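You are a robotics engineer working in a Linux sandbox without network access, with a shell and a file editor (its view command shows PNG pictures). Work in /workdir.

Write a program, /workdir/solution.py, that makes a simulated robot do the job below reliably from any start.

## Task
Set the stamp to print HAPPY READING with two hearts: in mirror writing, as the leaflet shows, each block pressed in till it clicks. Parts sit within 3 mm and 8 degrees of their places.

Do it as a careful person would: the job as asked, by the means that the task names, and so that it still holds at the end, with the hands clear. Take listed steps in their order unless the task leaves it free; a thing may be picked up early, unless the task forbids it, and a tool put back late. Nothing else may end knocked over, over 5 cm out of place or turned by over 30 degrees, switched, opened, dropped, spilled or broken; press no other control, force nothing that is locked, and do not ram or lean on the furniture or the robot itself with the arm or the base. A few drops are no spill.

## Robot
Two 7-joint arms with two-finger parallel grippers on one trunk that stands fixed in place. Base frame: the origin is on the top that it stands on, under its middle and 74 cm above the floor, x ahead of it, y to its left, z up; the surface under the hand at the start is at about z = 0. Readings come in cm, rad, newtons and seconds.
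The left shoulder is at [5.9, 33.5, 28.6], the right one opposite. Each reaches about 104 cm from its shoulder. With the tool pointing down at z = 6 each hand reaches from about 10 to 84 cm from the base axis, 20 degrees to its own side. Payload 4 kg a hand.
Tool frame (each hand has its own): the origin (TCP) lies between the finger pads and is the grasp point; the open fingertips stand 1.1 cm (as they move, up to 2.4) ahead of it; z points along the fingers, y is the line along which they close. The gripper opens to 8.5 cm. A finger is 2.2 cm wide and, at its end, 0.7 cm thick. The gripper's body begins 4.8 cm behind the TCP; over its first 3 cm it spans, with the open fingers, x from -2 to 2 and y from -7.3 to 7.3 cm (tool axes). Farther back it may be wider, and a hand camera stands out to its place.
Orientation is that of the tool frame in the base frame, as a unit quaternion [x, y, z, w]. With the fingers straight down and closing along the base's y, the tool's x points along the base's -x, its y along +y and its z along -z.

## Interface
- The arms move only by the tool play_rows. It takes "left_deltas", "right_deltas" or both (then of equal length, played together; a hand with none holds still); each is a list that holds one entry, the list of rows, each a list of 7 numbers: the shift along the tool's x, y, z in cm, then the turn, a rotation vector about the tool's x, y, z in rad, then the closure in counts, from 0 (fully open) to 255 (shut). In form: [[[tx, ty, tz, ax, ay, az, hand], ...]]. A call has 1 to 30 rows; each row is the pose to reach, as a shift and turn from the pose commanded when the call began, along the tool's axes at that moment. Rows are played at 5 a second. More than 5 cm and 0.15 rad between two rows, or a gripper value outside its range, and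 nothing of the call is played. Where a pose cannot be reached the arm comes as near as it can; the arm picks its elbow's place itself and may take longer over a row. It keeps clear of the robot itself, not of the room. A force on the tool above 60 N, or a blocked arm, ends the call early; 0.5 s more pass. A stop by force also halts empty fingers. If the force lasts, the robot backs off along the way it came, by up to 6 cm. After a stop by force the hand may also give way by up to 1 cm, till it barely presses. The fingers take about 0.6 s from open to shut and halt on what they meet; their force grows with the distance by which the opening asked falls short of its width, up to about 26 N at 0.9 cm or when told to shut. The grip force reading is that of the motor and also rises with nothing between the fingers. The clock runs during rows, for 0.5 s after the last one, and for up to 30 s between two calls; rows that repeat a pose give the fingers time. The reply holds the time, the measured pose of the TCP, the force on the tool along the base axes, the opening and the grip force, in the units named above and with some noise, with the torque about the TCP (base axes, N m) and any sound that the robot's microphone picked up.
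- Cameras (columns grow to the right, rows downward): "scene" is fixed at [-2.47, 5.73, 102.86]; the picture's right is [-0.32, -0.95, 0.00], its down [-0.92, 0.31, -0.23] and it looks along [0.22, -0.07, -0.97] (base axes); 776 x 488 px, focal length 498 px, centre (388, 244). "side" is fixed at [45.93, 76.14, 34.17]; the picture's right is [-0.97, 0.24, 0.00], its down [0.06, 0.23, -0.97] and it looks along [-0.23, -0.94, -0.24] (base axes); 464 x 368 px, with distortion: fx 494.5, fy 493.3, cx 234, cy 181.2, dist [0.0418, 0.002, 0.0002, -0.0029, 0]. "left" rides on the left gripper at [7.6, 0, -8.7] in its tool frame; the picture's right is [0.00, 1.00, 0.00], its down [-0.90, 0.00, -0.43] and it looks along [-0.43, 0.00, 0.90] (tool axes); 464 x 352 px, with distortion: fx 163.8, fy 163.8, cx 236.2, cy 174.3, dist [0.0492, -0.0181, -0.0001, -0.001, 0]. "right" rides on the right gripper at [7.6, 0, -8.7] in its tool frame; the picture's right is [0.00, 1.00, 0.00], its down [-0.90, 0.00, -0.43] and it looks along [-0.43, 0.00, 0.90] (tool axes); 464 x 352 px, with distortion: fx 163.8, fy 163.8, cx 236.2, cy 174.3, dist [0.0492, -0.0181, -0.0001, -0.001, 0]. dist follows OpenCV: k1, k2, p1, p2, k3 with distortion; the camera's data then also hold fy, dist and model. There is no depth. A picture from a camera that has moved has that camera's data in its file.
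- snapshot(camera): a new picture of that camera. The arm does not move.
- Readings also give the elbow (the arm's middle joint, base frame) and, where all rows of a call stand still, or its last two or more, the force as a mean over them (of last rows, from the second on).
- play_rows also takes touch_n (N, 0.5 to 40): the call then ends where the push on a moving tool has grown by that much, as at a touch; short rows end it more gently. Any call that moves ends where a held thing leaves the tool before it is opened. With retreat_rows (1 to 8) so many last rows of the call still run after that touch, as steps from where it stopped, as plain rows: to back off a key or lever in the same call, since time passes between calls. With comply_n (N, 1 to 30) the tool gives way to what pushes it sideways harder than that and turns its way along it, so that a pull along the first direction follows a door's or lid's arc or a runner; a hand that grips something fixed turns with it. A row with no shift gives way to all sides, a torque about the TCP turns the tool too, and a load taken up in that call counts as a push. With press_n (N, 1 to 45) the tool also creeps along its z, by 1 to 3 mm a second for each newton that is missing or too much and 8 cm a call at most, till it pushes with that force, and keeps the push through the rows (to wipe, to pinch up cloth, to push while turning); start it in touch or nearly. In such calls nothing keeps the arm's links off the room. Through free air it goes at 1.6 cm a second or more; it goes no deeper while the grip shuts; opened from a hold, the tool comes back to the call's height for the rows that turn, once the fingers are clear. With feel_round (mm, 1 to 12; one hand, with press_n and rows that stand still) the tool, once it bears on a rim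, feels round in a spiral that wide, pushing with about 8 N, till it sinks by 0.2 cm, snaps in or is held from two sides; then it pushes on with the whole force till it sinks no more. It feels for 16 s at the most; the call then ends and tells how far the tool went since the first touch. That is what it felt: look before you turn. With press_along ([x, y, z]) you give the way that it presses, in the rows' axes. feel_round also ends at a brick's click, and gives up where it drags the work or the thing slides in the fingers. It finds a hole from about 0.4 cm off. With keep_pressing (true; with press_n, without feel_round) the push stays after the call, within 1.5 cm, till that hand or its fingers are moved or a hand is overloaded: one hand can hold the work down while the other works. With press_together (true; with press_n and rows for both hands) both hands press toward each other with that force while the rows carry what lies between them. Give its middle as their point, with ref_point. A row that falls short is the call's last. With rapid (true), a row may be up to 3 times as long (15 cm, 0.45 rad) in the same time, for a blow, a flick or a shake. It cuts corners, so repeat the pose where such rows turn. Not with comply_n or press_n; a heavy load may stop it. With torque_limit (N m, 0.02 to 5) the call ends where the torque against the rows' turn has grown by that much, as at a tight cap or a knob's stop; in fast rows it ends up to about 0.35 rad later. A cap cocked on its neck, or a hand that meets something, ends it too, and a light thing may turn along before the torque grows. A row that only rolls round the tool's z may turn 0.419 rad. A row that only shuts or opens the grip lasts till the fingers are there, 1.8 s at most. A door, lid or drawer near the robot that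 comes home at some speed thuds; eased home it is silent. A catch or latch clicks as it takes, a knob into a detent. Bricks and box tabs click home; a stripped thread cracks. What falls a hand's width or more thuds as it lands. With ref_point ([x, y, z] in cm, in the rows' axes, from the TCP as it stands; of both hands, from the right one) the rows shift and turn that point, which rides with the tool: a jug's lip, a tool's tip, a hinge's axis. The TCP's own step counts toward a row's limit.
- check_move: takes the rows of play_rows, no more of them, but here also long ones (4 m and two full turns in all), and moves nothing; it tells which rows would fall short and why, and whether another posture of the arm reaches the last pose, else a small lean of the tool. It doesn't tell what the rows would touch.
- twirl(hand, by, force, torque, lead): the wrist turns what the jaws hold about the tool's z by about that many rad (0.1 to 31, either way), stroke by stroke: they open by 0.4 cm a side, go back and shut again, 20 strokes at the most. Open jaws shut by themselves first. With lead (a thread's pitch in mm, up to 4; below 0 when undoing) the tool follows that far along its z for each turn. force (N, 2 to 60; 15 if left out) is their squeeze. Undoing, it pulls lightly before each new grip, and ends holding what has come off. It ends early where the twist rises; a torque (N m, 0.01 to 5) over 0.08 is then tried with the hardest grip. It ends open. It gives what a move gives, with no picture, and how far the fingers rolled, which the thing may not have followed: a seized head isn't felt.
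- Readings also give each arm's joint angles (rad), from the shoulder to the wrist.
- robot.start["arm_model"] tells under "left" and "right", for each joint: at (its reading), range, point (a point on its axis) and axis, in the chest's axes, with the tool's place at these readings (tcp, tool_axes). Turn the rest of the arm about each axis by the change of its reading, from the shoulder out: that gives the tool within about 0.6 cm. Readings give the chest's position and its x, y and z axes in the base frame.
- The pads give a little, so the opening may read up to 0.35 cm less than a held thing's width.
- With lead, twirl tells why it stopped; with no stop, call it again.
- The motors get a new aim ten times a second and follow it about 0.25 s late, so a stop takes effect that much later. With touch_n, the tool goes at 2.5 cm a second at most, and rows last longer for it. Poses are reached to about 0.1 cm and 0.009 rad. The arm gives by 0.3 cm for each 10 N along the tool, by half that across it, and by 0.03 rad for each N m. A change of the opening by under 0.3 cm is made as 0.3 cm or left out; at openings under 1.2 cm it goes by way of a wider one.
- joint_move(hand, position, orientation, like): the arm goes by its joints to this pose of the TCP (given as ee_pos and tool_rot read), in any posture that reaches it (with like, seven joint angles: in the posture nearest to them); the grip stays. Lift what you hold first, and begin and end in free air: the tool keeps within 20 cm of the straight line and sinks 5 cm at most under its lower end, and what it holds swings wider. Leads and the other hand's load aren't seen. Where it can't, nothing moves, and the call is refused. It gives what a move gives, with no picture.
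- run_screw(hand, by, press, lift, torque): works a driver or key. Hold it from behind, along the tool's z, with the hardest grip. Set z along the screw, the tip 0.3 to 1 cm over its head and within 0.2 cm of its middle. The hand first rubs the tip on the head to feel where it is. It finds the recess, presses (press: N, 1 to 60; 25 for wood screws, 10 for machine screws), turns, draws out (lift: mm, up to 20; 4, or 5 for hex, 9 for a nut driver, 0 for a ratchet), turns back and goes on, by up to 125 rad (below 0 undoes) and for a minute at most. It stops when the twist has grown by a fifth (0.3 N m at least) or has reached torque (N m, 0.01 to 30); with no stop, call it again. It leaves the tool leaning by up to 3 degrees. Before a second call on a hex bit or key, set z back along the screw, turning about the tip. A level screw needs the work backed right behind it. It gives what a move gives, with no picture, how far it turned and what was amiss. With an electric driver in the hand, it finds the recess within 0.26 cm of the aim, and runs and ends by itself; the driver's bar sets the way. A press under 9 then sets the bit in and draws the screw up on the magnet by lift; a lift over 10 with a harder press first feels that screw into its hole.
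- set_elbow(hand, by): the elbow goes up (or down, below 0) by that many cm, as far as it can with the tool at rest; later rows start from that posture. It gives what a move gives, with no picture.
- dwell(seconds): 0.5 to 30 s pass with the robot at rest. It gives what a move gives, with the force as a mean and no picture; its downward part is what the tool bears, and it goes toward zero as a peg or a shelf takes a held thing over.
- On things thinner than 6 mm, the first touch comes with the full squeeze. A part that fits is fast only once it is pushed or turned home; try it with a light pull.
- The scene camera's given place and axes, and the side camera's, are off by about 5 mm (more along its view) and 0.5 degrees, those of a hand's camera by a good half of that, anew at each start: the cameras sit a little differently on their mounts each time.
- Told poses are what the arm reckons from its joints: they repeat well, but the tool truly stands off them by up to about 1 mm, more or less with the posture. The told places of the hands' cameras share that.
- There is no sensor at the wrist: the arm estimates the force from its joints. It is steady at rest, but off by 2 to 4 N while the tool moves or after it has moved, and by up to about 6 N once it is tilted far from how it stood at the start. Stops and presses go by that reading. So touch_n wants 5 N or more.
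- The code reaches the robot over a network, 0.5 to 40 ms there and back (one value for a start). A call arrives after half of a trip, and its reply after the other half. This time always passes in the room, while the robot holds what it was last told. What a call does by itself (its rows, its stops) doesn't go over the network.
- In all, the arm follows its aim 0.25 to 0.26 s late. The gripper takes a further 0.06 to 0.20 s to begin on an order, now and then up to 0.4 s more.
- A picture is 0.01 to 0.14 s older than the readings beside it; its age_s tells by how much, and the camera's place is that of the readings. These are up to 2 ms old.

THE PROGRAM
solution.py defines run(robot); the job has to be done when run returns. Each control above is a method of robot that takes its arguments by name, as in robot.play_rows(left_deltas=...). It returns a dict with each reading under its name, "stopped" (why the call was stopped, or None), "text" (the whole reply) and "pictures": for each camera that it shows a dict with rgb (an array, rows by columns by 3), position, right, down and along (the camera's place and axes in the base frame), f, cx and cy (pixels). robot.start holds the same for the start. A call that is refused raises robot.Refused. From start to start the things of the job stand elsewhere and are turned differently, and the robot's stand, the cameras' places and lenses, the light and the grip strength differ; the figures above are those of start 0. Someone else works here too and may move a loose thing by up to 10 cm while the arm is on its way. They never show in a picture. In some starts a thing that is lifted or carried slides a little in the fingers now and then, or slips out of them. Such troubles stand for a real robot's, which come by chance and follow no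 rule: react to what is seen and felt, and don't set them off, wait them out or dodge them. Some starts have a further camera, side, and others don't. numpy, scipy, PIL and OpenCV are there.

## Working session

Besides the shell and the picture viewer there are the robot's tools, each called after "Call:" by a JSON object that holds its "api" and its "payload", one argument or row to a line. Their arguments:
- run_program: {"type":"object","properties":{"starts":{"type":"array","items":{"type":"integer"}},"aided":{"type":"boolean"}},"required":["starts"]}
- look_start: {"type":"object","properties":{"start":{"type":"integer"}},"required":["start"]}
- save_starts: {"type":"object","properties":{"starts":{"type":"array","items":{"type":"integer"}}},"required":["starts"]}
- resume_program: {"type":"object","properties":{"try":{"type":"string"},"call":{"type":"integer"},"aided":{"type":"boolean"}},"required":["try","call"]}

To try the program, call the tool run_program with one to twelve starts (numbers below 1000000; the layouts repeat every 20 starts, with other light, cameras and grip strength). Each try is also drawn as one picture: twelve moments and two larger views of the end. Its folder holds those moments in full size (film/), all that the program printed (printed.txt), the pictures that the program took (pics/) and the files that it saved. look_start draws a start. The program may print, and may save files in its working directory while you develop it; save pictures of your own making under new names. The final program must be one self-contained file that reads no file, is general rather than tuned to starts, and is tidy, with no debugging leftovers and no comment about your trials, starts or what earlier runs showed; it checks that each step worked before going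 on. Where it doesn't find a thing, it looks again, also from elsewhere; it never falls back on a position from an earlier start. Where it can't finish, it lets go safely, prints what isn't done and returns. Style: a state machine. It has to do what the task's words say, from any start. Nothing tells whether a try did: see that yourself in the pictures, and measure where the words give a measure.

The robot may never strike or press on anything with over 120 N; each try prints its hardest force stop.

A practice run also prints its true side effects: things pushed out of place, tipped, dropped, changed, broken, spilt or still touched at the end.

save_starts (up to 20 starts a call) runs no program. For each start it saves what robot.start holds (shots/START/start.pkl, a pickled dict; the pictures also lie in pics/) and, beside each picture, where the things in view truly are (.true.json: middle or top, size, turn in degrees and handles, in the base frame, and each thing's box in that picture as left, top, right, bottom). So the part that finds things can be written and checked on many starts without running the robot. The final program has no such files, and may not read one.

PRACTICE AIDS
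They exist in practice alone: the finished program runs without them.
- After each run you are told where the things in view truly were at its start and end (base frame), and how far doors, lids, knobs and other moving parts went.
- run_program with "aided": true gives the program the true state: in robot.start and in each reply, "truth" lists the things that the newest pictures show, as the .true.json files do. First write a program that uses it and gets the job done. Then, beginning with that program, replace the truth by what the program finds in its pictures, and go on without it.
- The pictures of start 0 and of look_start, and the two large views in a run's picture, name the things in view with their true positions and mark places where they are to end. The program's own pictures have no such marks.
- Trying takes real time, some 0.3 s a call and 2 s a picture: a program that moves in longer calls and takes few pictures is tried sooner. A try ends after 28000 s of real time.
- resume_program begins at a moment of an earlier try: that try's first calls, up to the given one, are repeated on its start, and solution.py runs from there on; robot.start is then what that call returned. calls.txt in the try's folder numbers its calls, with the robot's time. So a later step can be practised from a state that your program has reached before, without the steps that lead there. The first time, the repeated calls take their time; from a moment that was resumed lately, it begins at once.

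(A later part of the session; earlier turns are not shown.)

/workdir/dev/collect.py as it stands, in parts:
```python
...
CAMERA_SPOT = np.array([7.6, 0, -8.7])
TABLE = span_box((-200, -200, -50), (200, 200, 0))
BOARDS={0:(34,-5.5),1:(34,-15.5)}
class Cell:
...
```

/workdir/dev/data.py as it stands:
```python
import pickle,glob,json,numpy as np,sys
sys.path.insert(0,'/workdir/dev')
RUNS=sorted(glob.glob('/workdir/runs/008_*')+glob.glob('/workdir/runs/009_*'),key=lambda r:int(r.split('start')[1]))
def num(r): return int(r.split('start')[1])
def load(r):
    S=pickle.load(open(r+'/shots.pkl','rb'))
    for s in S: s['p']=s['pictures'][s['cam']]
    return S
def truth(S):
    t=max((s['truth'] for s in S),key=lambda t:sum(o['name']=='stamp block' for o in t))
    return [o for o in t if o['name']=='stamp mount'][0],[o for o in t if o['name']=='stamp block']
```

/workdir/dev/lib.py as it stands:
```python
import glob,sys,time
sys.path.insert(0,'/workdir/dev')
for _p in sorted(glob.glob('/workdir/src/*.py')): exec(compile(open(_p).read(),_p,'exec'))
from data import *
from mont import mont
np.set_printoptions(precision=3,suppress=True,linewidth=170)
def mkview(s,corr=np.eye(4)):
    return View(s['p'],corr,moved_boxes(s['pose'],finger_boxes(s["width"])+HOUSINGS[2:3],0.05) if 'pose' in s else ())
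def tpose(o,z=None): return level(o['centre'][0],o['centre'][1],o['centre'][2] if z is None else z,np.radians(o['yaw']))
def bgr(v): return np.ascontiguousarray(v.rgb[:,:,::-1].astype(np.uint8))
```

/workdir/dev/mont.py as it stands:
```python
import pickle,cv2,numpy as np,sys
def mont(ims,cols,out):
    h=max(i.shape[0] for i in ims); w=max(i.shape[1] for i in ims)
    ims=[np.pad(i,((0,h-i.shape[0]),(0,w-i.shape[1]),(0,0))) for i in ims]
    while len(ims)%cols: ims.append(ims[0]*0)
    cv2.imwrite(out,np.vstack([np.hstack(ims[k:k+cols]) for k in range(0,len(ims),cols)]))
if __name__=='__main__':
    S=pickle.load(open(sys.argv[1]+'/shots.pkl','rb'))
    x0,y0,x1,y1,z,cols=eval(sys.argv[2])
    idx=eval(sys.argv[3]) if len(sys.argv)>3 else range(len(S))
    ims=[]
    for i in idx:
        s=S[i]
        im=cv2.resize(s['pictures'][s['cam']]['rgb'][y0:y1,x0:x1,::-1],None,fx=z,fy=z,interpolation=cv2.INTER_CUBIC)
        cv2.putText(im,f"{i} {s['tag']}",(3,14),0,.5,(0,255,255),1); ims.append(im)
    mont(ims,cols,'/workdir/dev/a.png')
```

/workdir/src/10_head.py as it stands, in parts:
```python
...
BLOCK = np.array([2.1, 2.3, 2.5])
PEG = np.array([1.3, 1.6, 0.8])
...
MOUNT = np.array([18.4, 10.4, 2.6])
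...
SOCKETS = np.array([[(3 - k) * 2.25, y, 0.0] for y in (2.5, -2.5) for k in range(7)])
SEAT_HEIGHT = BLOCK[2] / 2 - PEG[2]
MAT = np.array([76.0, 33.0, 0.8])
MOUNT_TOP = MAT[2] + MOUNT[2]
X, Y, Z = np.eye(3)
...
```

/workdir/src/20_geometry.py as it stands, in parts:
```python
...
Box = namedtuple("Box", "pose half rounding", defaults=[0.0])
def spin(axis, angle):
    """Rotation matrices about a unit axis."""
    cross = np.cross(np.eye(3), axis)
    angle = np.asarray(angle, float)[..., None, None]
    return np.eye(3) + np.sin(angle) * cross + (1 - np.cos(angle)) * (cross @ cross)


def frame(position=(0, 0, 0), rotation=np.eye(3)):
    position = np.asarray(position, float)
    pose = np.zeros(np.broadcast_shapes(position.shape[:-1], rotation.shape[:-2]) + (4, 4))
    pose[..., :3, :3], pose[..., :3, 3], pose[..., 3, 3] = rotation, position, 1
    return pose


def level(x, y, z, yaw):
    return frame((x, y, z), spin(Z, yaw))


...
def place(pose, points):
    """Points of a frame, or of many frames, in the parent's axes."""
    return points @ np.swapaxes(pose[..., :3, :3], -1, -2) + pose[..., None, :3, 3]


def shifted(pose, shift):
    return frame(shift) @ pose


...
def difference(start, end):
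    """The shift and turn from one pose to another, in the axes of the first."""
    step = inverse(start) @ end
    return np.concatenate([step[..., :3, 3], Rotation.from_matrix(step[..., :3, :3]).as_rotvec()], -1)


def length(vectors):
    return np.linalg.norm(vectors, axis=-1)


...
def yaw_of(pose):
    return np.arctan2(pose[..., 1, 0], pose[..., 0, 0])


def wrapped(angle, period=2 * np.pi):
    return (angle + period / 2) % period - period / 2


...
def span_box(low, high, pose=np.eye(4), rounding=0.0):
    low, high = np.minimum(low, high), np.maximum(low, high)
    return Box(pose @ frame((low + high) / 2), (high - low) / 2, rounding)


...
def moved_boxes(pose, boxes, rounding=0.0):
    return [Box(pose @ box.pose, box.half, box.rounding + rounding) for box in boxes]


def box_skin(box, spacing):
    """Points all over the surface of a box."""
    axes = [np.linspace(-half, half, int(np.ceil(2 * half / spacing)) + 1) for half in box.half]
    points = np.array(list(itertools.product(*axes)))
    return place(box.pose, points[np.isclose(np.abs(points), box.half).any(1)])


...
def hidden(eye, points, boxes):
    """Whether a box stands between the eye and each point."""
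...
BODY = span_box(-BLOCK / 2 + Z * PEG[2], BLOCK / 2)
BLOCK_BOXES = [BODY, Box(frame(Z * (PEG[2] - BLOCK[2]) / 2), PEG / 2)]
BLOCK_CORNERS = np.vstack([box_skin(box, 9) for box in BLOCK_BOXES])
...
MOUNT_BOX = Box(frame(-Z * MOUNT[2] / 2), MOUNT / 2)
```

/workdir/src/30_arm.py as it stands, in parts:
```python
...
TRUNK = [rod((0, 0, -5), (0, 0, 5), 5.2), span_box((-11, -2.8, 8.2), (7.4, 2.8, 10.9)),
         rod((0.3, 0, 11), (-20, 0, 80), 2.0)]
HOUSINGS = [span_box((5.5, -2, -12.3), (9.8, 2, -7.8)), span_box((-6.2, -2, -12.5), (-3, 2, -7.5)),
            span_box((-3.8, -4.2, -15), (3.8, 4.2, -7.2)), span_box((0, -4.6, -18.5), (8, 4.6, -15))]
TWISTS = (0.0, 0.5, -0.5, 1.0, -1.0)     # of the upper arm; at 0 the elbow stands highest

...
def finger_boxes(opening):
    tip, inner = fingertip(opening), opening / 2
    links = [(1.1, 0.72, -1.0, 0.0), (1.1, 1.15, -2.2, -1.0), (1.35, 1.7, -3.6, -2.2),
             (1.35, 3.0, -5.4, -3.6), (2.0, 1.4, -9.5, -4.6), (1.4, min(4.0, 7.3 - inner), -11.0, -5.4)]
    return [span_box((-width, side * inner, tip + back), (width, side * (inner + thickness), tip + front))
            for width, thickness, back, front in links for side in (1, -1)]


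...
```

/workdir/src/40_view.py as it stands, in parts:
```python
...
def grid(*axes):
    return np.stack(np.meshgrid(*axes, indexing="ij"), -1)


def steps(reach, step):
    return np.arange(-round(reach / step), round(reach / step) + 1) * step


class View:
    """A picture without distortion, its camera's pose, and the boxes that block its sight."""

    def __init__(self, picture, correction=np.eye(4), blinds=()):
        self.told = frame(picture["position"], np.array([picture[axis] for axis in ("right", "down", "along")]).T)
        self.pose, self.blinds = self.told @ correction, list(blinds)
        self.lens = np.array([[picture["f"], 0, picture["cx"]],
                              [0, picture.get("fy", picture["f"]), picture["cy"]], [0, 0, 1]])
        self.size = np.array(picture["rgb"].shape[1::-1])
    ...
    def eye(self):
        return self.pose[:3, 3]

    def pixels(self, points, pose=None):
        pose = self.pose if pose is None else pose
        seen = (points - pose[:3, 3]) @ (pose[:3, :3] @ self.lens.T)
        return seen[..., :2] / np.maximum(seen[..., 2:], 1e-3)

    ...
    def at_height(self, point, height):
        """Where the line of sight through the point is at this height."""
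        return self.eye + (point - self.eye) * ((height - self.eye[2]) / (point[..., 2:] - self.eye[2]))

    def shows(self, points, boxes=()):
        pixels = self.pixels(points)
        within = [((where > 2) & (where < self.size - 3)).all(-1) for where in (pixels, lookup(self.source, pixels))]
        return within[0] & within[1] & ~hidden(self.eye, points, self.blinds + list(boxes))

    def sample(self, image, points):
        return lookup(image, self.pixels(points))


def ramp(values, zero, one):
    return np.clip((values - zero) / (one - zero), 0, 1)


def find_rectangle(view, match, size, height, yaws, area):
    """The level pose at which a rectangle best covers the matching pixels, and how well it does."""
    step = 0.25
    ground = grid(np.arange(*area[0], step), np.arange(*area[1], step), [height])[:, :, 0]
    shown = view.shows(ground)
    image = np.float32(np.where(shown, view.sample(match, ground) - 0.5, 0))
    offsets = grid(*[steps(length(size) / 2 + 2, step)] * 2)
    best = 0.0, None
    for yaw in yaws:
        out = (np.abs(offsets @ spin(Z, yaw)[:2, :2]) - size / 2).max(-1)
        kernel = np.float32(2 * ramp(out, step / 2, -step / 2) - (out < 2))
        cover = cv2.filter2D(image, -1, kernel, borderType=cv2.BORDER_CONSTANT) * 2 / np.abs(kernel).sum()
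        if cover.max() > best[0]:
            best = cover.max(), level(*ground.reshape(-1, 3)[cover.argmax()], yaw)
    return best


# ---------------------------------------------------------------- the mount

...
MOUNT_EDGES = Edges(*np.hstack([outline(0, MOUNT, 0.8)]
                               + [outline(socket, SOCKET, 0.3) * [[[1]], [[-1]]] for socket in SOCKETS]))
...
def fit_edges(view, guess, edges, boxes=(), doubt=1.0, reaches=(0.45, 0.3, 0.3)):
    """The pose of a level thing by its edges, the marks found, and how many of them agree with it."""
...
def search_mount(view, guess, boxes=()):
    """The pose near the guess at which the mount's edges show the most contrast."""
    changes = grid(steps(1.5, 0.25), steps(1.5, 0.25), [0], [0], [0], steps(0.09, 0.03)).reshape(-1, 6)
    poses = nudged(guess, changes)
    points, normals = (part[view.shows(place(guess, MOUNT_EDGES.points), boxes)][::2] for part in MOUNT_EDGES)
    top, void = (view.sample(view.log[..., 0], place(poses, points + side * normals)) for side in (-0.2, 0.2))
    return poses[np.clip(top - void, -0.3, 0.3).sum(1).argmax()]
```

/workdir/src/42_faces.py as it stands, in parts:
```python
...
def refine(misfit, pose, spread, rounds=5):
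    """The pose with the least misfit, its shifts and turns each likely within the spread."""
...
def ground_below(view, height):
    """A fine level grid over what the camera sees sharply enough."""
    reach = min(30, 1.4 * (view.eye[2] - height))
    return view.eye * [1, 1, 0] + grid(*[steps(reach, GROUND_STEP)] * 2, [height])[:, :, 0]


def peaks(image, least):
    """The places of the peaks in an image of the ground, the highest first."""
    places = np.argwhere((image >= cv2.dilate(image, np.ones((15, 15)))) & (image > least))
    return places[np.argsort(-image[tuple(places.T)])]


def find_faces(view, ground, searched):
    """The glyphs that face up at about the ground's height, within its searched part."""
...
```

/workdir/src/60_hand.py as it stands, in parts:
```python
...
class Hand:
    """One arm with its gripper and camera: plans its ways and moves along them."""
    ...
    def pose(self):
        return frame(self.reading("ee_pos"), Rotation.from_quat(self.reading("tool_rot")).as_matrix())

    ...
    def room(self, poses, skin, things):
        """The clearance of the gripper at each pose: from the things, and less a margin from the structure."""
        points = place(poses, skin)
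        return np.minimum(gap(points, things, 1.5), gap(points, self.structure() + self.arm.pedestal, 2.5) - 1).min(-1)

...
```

View /workdir/dev/a.png

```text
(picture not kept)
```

```bash
cd /workdir && cat > src/44_wood.py <<'E'


# ---------------------------------------------------------------- the blocks' wooden bodies

WOOD = [span_box((-1.05, -1.15, -0.45), (1.05, 1.15, 0.85)), BLOCK_BOXES[1]]
PLATE = span_box((-1.03, -1.13, 0.85), (1.03, 1.13, 1.1))
RESTS = np.array([np.eye(3), spin(X, np.pi), spin(X, np.pi / 2), spin(Y, np.pi / 2), spin(X, 1.1), spin(Y, 1.05)])
WINDOW = np.array([cell for cell in grid(*[steps(2.8, 0.13)] * 2, [0]).reshape(-1, 3) if length(cell) < 2.8])


def resting(rotations, spot):
    """Blocks turned like this that rest on the level of the spot, their middles above it."""
    lowest = (BLOCK_CORNERS @ rotations.swapaxes(-1, -2))[..., 2].min(-1)
    return frame(spot - lowest[..., None] * Z, rotations)


def wood_tone(view, points, on_mount):
    """A measure in which the blocks' wood stands out from the table and the mat, or from the mount."""
    red, green, blue = np.moveaxis(view.sample(view.log, points), -1, 0)
    return 2 * green - 1.4 * red if on_mount else np.maximum(red - blue, 0.1)


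def find_wood(view, ground, searched, on_mount=False):
    """Points of the ground through which the camera sees a patch of wood as large as a block."""
    def opened(image, size):
        return cv2.morphologyEx(image, cv2.MORPH_OPEN, cv2.getStructuringElement(cv2.MORPH_ELLIPSE, (size, size)))

    tone = cv2.blur(wood_tone(view, ground, on_mount), (3, 3))
    wood = opened(np.float32(ramp(tone - opened(tone, 31), 0.1, 0.3) * searched), 7)
    return ground[tuple(peaks(cv2.GaussianBlur(wood, (0, 0), 4), 0.3).T)]


def cover(poses, box, eye, rays):
    """How much of each line of sight this part of a block covers, for many poses."""
    poses = poses @ box.pose
    origin, rays = (eye - poses[..., None, :3, 3]) @ poses[..., :3, :3], rays @ poses[..., :3, :3]
    x, y, z = box.half
    widths = np.abs(rays) @ [[0, z, y], [z, 0, x], [y, x, 0]]
    outside = ((np.abs(np.cross(origin, rays)) - widths) / np.sqrt(1.0001 - rays ** 2)).max(-1)
    return ramp(outside, 0.14, -0.14)


class Silhouette:
    """The wood that one picture shows around a point."""

    def __init__(self, view, point, boxes, on_mount):
        facing = Rotation.align_vectors([view.eye - point], [Z])[0].as_matrix()
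        points, radius = point + WINDOW @ facing.T, length(WINDOW)
        tone, shown = wood_tone(view, points, on_mount), view.shows(points + 3 * (points - view.eye) / length(point - view.eye), boxes)
        ground, wood = np.median(tone[radius > 2]), np.percentile(tone[radius < 1.3], 70)
        contrast = max(wood - ground, 0.2)
        self.wood = ramp(tone, ground + 0.2 * contrast, ground + 0.8 * contrast)[shown]
        self.eye, self.points = view.eye, points[shown]
        self.rays = (self.points - view.eye) / length(self.points - view.eye)[:, None]

    def expected(self, poses):
        wood = np.maximum(*(cover(poses, box, self.eye, self.rays) for box in WOOD))
        face_first = ((self.eye - poses[..., :3, 3]) * poses[..., :3, 2]).sum(-1) > 0.85
        return wood * (1 - face_first[..., None] * cover(poses, PLATE, self.eye, self.rays))

    def centred(self, poses):
        """The poses, shifted on the level so that their wood is centred on the wood seen."""
        seen, expected = (share @ self.points / (share.sum(-1, keepdims=True) + 1e-6)
                          for share in (self.wood, self.expected(poses)))
        sight = self.rays.mean(0)
        return shifted(poses, seen - expected - (seen - expected)[:, 2:] * sight / sight[2])


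def fit_body(views, spot, boxes=(), on_mount=False):
    """The pose of a block that rests near the spot, by its silhouettes."""
    silhouettes = [Silhouette(view, spot + 1.2 * Z, boxes, on_mount) for view in views]
    amount = sum((silhouette.wood ** 2).sum() for silhouette in silhouettes) + 1e-6

    def misfit(poses):
        return np.concatenate([each.expected(poses) - each.wood for each in silhouettes], -1)

    def reading(pose):
        return Reading(1 - length(misfit(pose)) ** 2 / amount, None, pose)

    fits = []
    for rest in RESTS:
        poses = silhouettes[0].centred(resting(spin(Z, np.radians(np.arange(0, 360, 18))) @ rest, spot))
        fits.append(reading(refine(misfit, poses[length(misfit(poses)).argmin()], [1, 1, 0, 0, 0, 1], 4)))
    best = max(fits, key=lambda fit: fit.match)
    if best.match < 0.9 and len(views) > 1:
        leaning = [reading(refine(misfit, fit.pose, [1, 1, 0.5, 0.5, 0.5, 1], 8)) for fit in fits]
        best = max([best] + leaning, key=lambda fit: fit.match + 0.04 * (fit is best))
    return best
E
cat > /tmp/t3.py <<'E'
exec(open('/workdir/dev/lib.py').read())
C=pickle.load(open('/workdir/dev/corr.pkl','rb')); ims=[]
def draw(v,pose,c):
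    u=v.pixels(c); im=cv2.resize(cv2.getRectSubPix(bgr(v),(56,56),tuple(map(float,u))),None,fx=3,fy=3,interpolation=cv2.INTER_CUBIC)
    for box in WOOD:
        K=box_skin(box,9); Q=(v.pixels(place(pose,K))-u+28)*3-.5
        for i,j in itertools.combinations(range(8),2):
            if (np.abs(K[i]-K[j])>1e-6).sum()==1: cv2.line(im,tuple(Q[i].round().astype(int)),tuple(Q[j].round().astype(int)),(0,255,0),1)
    return im
for r in RUNS:
    S=load(r); m,B=truth(S)
    for i,b in enumerate(B):
        if not b['tilt']: continue
        V=[mkview(s,C[num(r),s['cam']]) for s in S if s['tag']==f'b{i}']
        boxes=[Box(tpose(o,o['centre'][2]-.05),BLOCK/2,.15) for o in B if o is not b]+[Box(tpose(m),MOUNT/2,.2)]
        out=[]
        for n in(1,2,3):
            t=time.time(); f=fit_body(V[:n],np.array([b['centre'][0]+.3,b['centre'][1]-.3,0]),boxes); t=time.time()-t
            out.append('%.2f t%3.0f e%.2f y%3.0f'%(f.match,np.degrees(np.arccos(np.clip(f.pose[2,2],-1,1))),length(f.pose[:3,3]-b['centre']),np.degrees(wrapped((yaw_of(f.pose) if abs(f.pose[2,0])<.5 else np.arctan2(f.pose[1,1],f.pose[0,1])-np.pi/2)-np.radians(b['yaw']),np.pi))))
        print(num(r),b['tilt'],' | '.join(out),'%.1fs'%t); ims+=[draw(v,f.pose,np.array(b['centre'])) for v in V]
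mont(ims,9,'/workdir/dev/a.png')
E
python3 /tmp/t3.py
```

```text
0 60 0.98 t 60 e0.11 y  1 | 0.97 t 60 e0.11 y  1 | 0.97 t 60 e0.09 y -0 0.3s
10 90 0.97 t 90 e0.28 y-88 | 0.92 t 90 e0.16 y  0 | 0.93 t 90 e0.18 y  1 0.3s
21 90 0.98 t 90 e0.16 y -1 | 0.97 t 90 e0.18 y -1 | 0.95 t 90 e0.17 y -1 0.3s
22 180 0.98 t180 e0.11 y -1 | 0.97 t180 e0.12 y  0 | 0.94 t180 e0.13 y -1 0.2s
23 90 0.97 t 90 e0.14 y  0 | 0.96 t 90 e0.15 y -1 | 0.95 t 90 e0.15 y -1 0.3s
23 180 0.98 t180 e0.05 y  0 | 0.94 t180 e0.06 y  1 | 0.95 t180 e0.07 y  1 0.3s
24 90 0.91 t 90 e0.10 y  0 | 0.93 t 90 e0.08 y  2 | 0.94 t 90 e0.08 y  2 0.3s
26 90 0.98 t 90 e0.05 y  0 | 0.96 t 90 e0.05 y -0 | 0.95 t 90 e0.07 y  1 0.3s
26 180 0.95 t180 e0.07 y  0 | 0.93 t180 e0.05 y -1 | 0.92 t180 e0.07 y -2 0.3s
27 180 0.97 t180 e0.20 y -0 | 0.95 t180 e0.17 y -2 | 0.95 t180 e0.15 y -2 0.3s
27 90 0.98 t 90 e0.20 y 26 | 0.97 t 90 e0.20 y 27 | 0.97 t 90 e0.19 y 26 0.3s
28 90 0.97 t 90 e0.11 y -0 | 0.96 t 90 e0.14 y -1 | 0.96 t 90 e0.13 y -2 0.3s
28 90 0.98 t 90 e0.11 y -1 | 0.92 t 90 e0.09 y -1 | 0.93 t 90 e0.09 y  1 0.3s
32 180 0.96 t180 e0.08 y -0 | 0.97 t180 e0.10 y  0 | 0.96 t180 e0.09 y  0 0.3s
34 180 0.96 t180 e0.06 y -3 | 0.92 t180 e0.12 y -1 | 0.92 t180 e0.15 y  0 0.3s
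```

View /workdir/dev/a.png

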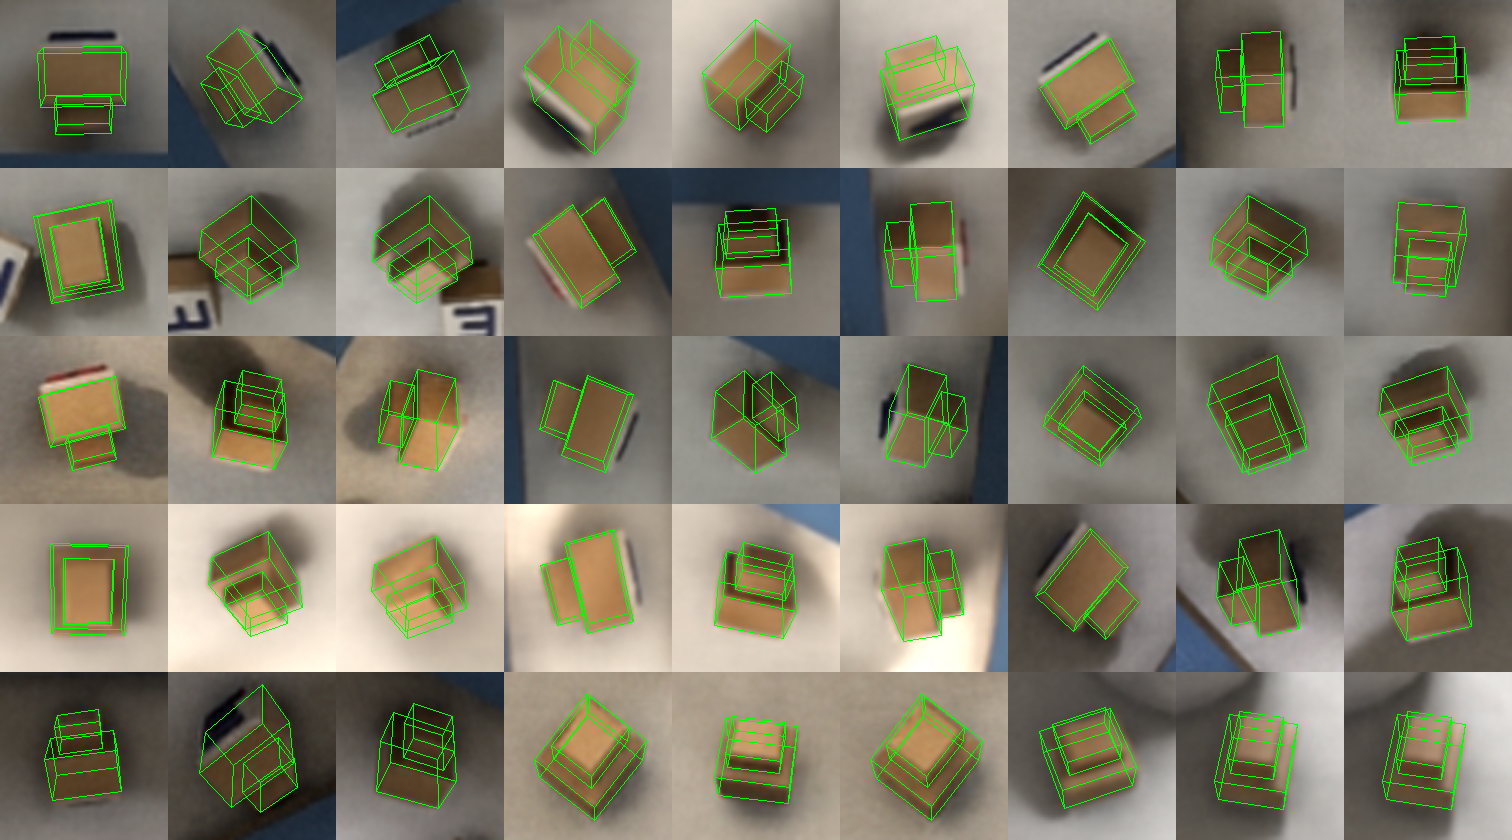

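```bash
cd /workdir && python3 - <<'E'
s=open('src/40_view.py').read()
a=s.index('def find_rectangle('); b=s.index('# ---------------------------------------------------------------- the mount')
s=s[:a]+'''def plan_view(view, match, height, boxes=()):
    """A map of the work top at this height: 1 where the pixels match, -1 where not, 0 where unseen."""
    points = PLAN + height * Z
    near = ramp(length(points - view.eye) / (view.eye[2] - height), 2.2, 1.4)
    return np.float32((2 * view.sample(np.float32(match), points) - 1) * near * view.shows(points, boxes))


def find_rectangle(plan, size, height, yaws):
    """How well a level rectangle can cover the matching part of a map, up to 1, and its pose there."""
    offsets = grid(*[steps(length(size[:2]) / 2 + 2, PLAN_STEP)] * 2)
    fits = []
    for yaw in yaws:
        out = (np.abs(offsets @ spin(Z, yaw)[:2, :2]) - size[:2] / 2).max(-1)
        kernel = np.float32(2 * ramp(out, PLAN_STEP / 2, -PLAN_STEP / 2) - ramp(out, 2.5, 1.5))
        cover = cv2.filter2D(plan, -1, kernel, borderType=cv2.BORDER_CONSTANT) / np.abs(kernel).sum()
        fits.append((cover.max(), level(*PLAN.reshape(-1, 3)[cover.argmax(), :2], height, yaw)))
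    return max(fits, key=lambda fit: fit[0])


'''+s[b:]
s=s.replace('''class View:''','''PLAN_STEP = 0.25
PLAN = grid(np.arange(0, 65, PLAN_STEP), np.arange(-70, 70, PLAN_STEP), [0])[:, :, 0]


class View:''')
open('src/40_view.py','w').write(s)
s=open('src/30_arm.py').read()
s=s.replace('''TWISTS = (''','''PALM = HOUSINGS[2]
CAMERA_SPOT = np.array([7.6, 0, -8.7])
TWISTS = (''')
open('src/30_arm.py','w').write(s)
s=open('src/20_geometry.py').read()
s+='''TABLE = span_box((-200, -200, -50), (200, 200, 0))
'''
open('src/20_geometry.py','w').write(s)
E
cat > src/50_cell.py <<'E'


# ---------------------------------------------------------------- what is known of the work place

FACE_ABOVE_FOOT = BLOCK[2] / 2 + GLYPH_HEIGHT
SOCKET_FLOOR = MOUNT_TOP - PEG[2] + 0.1      # where the peg rests before it is pressed in
SUPPORTS = (0.0, MAT[2], SOCKET_FLOOR, MOUNT_TOP)
CUBE = box_skin(Box(np.eye(4), np.array([1.3, 1.3, 1.1])), 9)


def within(pose, size, points, margin=0.0):
    """Whether the points lie over a level rectangle."""
    return (np.abs((points - pose[:3, 3]) @ pose[:3, :2]) < size[:2] / 2 + margin).all(-1)


def face_of(block):
    return place(block.pose, GLYPH_HEIGHT * Z[None])[0]


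def standing_on(view, block, support):
    """The block, moved along the line of sight to its face till it stands on this support."""
    face = face_of(block)
    return block._replace(pose=shifted(block.pose, view.at_height(face, support + FACE_ABOVE_FOOT) - face))


def block_boxes(block, rounding=0.0):
    """The room that a loose block takes; one that was only glimpsed gets a match of 0 and more room."""
    if block.match == 0:
        return [Box(block.pose, np.array([0.9, 0.9, 0.4]), 1.0 + rounding)]
    return moved_boxes(block.pose, BLOCK_BOXES, rounding)


class Cell:
    """The latest readings, and where the mat, the mount and the blocks were last seen."""

    def __init__(self, readings):
        self.readings = dict(readings)
        self.clicks = 0
        self.blue = np.zeros((2,) + PLAN.shape[:2], np.float32)
        self.mat = self.mount = None
        self.loose = []          # the blocks that lie about; unread ones have no label
        self.seated = set()      # the sockets that hold their block
        self.unseen = np.zeros((0, 3))

    def note(self, reply):
        self.readings.update(reply)
        self.clicks += sum(line.count("snap") + line.count("click")
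                           for line in reply["text"].splitlines() if "heard" in line)
        return reply

    def seat(self, slot):
        return self.mount @ frame(SOCKETS[slot] + SEAT_HEIGHT * Z)

    def surroundings(self):
        """The leaflet that leans behind the mat, and the wall."""
        lean = self.mat @ frame((0, MAT[1] / 2 + 0.5, -MAT[2]), spin(X, np.radians(-32)))
        return [span_box((-45, 0, 0), (45, 30, 33), lean), span_box((58, -150, 0), (90, 150, 200), self.mat)]

    def seated_boxes(self, rounding=0.0):
        return [Box(self.seat(slot) @ BODY.pose, BODY.half, rounding) for slot in self.seated]

    def stamp(self, rounding=0.0):
        """The mount and the blocks that are set in it."""
        return [] if self.mount is None else moved_boxes(self.mount, [MOUNT_BOX], rounding) + self.seated_boxes(rounding)

    def things(self, without=None):
        loose = [box for block in self.loose if block is not without for box in block_boxes(block)]
        return [TABLE, span_box(MAT * [-0.5, -0.5, -1], MAT * [0.5, 0.5, 0], self.mat)] + self.stamp() + loose

    def support(self, point):
        if within(self.mount, MOUNT, point):
            return MOUNT_TOP
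        return MAT[2] * within(self.mat, MAT, point, 0.2)

    def nearest(self, point, reach):
        """The loose block at this point, if there is one."""
        near = [block for block in self.loose if length((block.pose[:3, 3] - point)[:2]) < reach]
        return min(near, key=lambda block: length(block.pose[:3, 3] - point), default=None)

    def replace(self, old, new=None):
        self.loose = [block for block in self.loose if block is not old] + ([] if new is None else [new])

    def find_mat(self, views, weight=1.0):
        """Add what the pictures show of the blue mat to the earlier ones."""
        for view in views:
            plan = plan_view(view, ramp(view.log[..., 2] - view.log[..., 0], 0.1, 0.3), MAT[2], self.stamp())
            self.blue += weight * np.array([plan, np.abs(plan)])
        match, pose = find_rectangle(self.blue[0] / (self.blue[1] + 1e-3), MAT, MAT[2], np.radians(steps(3, 0.5) - 90))
        if match > 0.4:
            self.mat = pose
        return match > 0.4

    def spot_mount(self, views, boxes=()):
        """Roughly where the brown mount lies, turned the way it was last or else as the mat, if it shows."""
        plans = [plan_view(view, ramp(view.log[..., 0] - view.log[..., 1], 0.03, 0.22), MOUNT_TOP, boxes) for view in views]
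        plan = np.sum(plans, 0) / np.maximum(1, np.abs(plans).sum(0)) * within(self.mat, MAT, PLAN, 4)
        former = yaw_of(self.mat if self.mount is None else self.mount)
        match, pose = find_rectangle(np.float32(plan), MOUNT, MOUNT_TOP, former + np.radians(np.arange(-90, 90, 5)))
        return pose if match > 0.2 else None

    def track_mount(self, view, boxes=(), doubt=1.0):
        """Fit the mount to the picture, wherever it is in it. Gives the edge marks, or None if it is not there."""
        former = self.mount
        for attempt in range(3):
            guess = self.spot_mount([view], boxes) if attempt == 2 else former
            if guess is None:
                continue
            self.mount = guess
            if attempt:
                self.mount = search_mount(view, guess, [*boxes, *self.seated_boxes(0.5)])
            self.mount, marks, agreeing = fit_edges(view, self.mount, MOUNT_EDGES, [*boxes, *self.seated_boxes(0.1)],
                                                    doubt * (1 + 2 * attempt))
            if agreeing > max(45, 0.8 * marks.sought):
                return marks
        self.mount = former
        return None

    def forget_search(self):
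        """Count the whole top within reach as not yet searched."""
        points = place(self.mat, grid(steps(48, 3), np.arange(-39, 15, 3.0), [1]).reshape(-1, 3))
        self.unseen = points[points[:, 0] > -5]

    def sight_blocks(self, view, boxes):
        """The loose blocks in a picture: those with their face up, and patches of wood that are none of them."""
        low, high = ground_below(view, 2.9), ground_below(view, MOUNT_TOP + 2)
        open_top = ((low - self.mat[:3, 3]) @ self.mat[:3, 1] < MAT[1] / 2 - 1.5) & (low[..., 0] > -8)
        over_mount = within(self.mount, MOUNT, high, 0.5)
        faces = []
        for block in find_faces(view, low, open_top & view.shows(low, [*boxes, *self.stamp()])):
            on_mat = standing_on(view, block, MAT[2])
            faces.append(on_mat if within(self.mat, MAT, face_of(on_mat), 0.2) else standing_on(view, block, 0.0))
        raised = find_faces(view, high, over_mount & view.shows(view.at_height(high, 4.9), [*boxes, *self.seated_boxes()]))
        faces += [standing_on(view, block, MOUNT_TOP - 0.3) for block in raised]
        blocks, boxes = [], list(boxes)
        for block in sorted(faces, key=lambda block: -block.match):
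            if not hidden(view.eye, face_of(block) - 2 * Z * 0, boxes[len(boxes) - 2 * len(blocks):]):
                blocks.append(block)
                boxes += block_boxes(block, 0.3)
        clear = open_top & view.shows(view.at_height(low, 0), boxes + self.stamp(0.3))
        for point in find_wood(view, low, clear):
            point = view.at_height(point, 1.3 + MAT[2] * within(self.mat, MAT, view.at_height(point, 1.7)))
            blocks.append(Reading(0, None, frame(point)))
        return blocks

    def observe(self, view, boxes=()):
        """Bring the loose blocks up to date with a picture. Gives those that it shows."""
        def plain(points):
            sight = view.eye - points
            clear = view.shows(points[..., None, :] + CUBE, [*boxes, *self.stamp(-0.3)]).all(-1)
            return clear & (length(sight) < 30) & (sight[..., 2] > 0.72 * length(sight))

        def same(old, new):
            return length(view.at_height(new.pose[:3, 3], old.pose[2, 3]) - old.pose[:3, 3]) < (1.5 if new.label else 2.0)

        seen = self.sight_blocks(view, boxes)
        kept = [old for old in self.loose
                if not (plain(old.pose[:3, 3]) or any(same(old, new) and new.label and not old.match for new in seen))]
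        self.loose = kept + [new for new in seen if not any(same(old, new) for old in kept)]
        self.unseen = self.unseen[~plain(self.unseen)]
        return seen
E
cat > /tmp/t4.py <<'E'
exec(open('/workdir/dev/lib.py').read())
import json
# rough mat and mount from the start pictures
for n in range(20):
    st=pickle.load(open(f'/workdir/shots/{n}/start.pkl','rb')); t=json.load(open(f'/workdir/shots/{n}/pics/000_scene.true.json'))
    t=t if isinstance(t,list) else t['things']; m=[o for o in t if o['name']=='stamp mount'][0]
    class R: start=st
    cell=Cell(st); H=[Hand(k,R,cell) for k in('left','right')]; H[0].other,H[1].other=H[1],H[0]
    t0=time.time()
    V=[View(st['pictures']['scene'],blinds=TRUNK+[b for h in H for b in h.arm.boxes(h.joints)])]+[View(st['pictures'][h.name],blinds=moved_boxes(h.pose,finger_boxes(8.5)+[PALM],.3)+TRUNK+h.other.arm.boxes(h.other.joints)) for h in H]
    ok=cell.find_mat(V,.05); g=cell.spot_mount(V); d=difference(tpose(m,3.4),g) if g is not None else np.zeros(6)+99
    print(n,ok,cell.mat[:2,3],np.degrees(yaw_of(cell.mat)).round(1),'mount err %.1f %.0f'%(length((g[:2,3]-m['centre'][:2])),np.degrees(wrapped(yaw_of(g)-np.radians(m['yaw']),np.pi))),'%.1fs'%(time.time()-t0),[o['centre'][:2] for o in t if 'board' in o['name']])
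E
python3 /tmp/t4.py
```

```text
0 True [35. -4.] -90.0 mount err 0.6 0 2.6s []
1 True [ 34.   -15.75] -90.0 mount err 0.2 0 2.4s []
2 True [33.75 -5.75] -90.0 mount err 0.8 -1 2.4s []
3 True [35.25  4.  ] -90.0 mount err 0.6 0 2.4s []
4 True [ 28.75 -15.  ] -90.0 mount err 0.9 2 2.4s []
5 True [29.5 -0.5] -90.0 mount err 0.4 0 2.5s []
6 True [33.75 -5.25] -90.0 mount err 0.5 0 2.4s []
7 True [ 34.  -15.5] -90.0 mount err 0.2 -1 2.4s [[34.0, -15.5]]
8 True [33.75  4.25] -90.0 mount err 0.5 0 2.4s []
9 True [35.5   4.25] -90.0 mount err 0.4 0 2.3s []
10 True [33.75  4.75] -90.0 mount err 0.4 0 2.4s []
11 True [34. -6.] -90.0 mount err 0.5 0 2.5s []
12 True [33.5 -5.5] -90.0 mount err 0.6 0 2.5s []
13 True [ 28.75 -10.75] -90.0 mount err 0.4 0 2.5s [[29.0, -10.5]]
14 True [35.  -5.5] -90.0 mount err 0.2 -1 2.5s []
15 True [34.25  0.25] -90.0 mount err 0.5 -2 2.5s []
16 True [28.75 -5.5 ] -90.0 mount err 0.6 0 2.6s []
17 True [33.75 -5.5 ] -90.0 mount err 0.5 -1 2.5s []
18 True [ 28.25 -15.5 ] -90.0 mount err 0.9 3 2.5s []
19 True [34.25  5.  ] -90.0 mount err 0.8 0 2.6s [[34.0, 4.5]]
```

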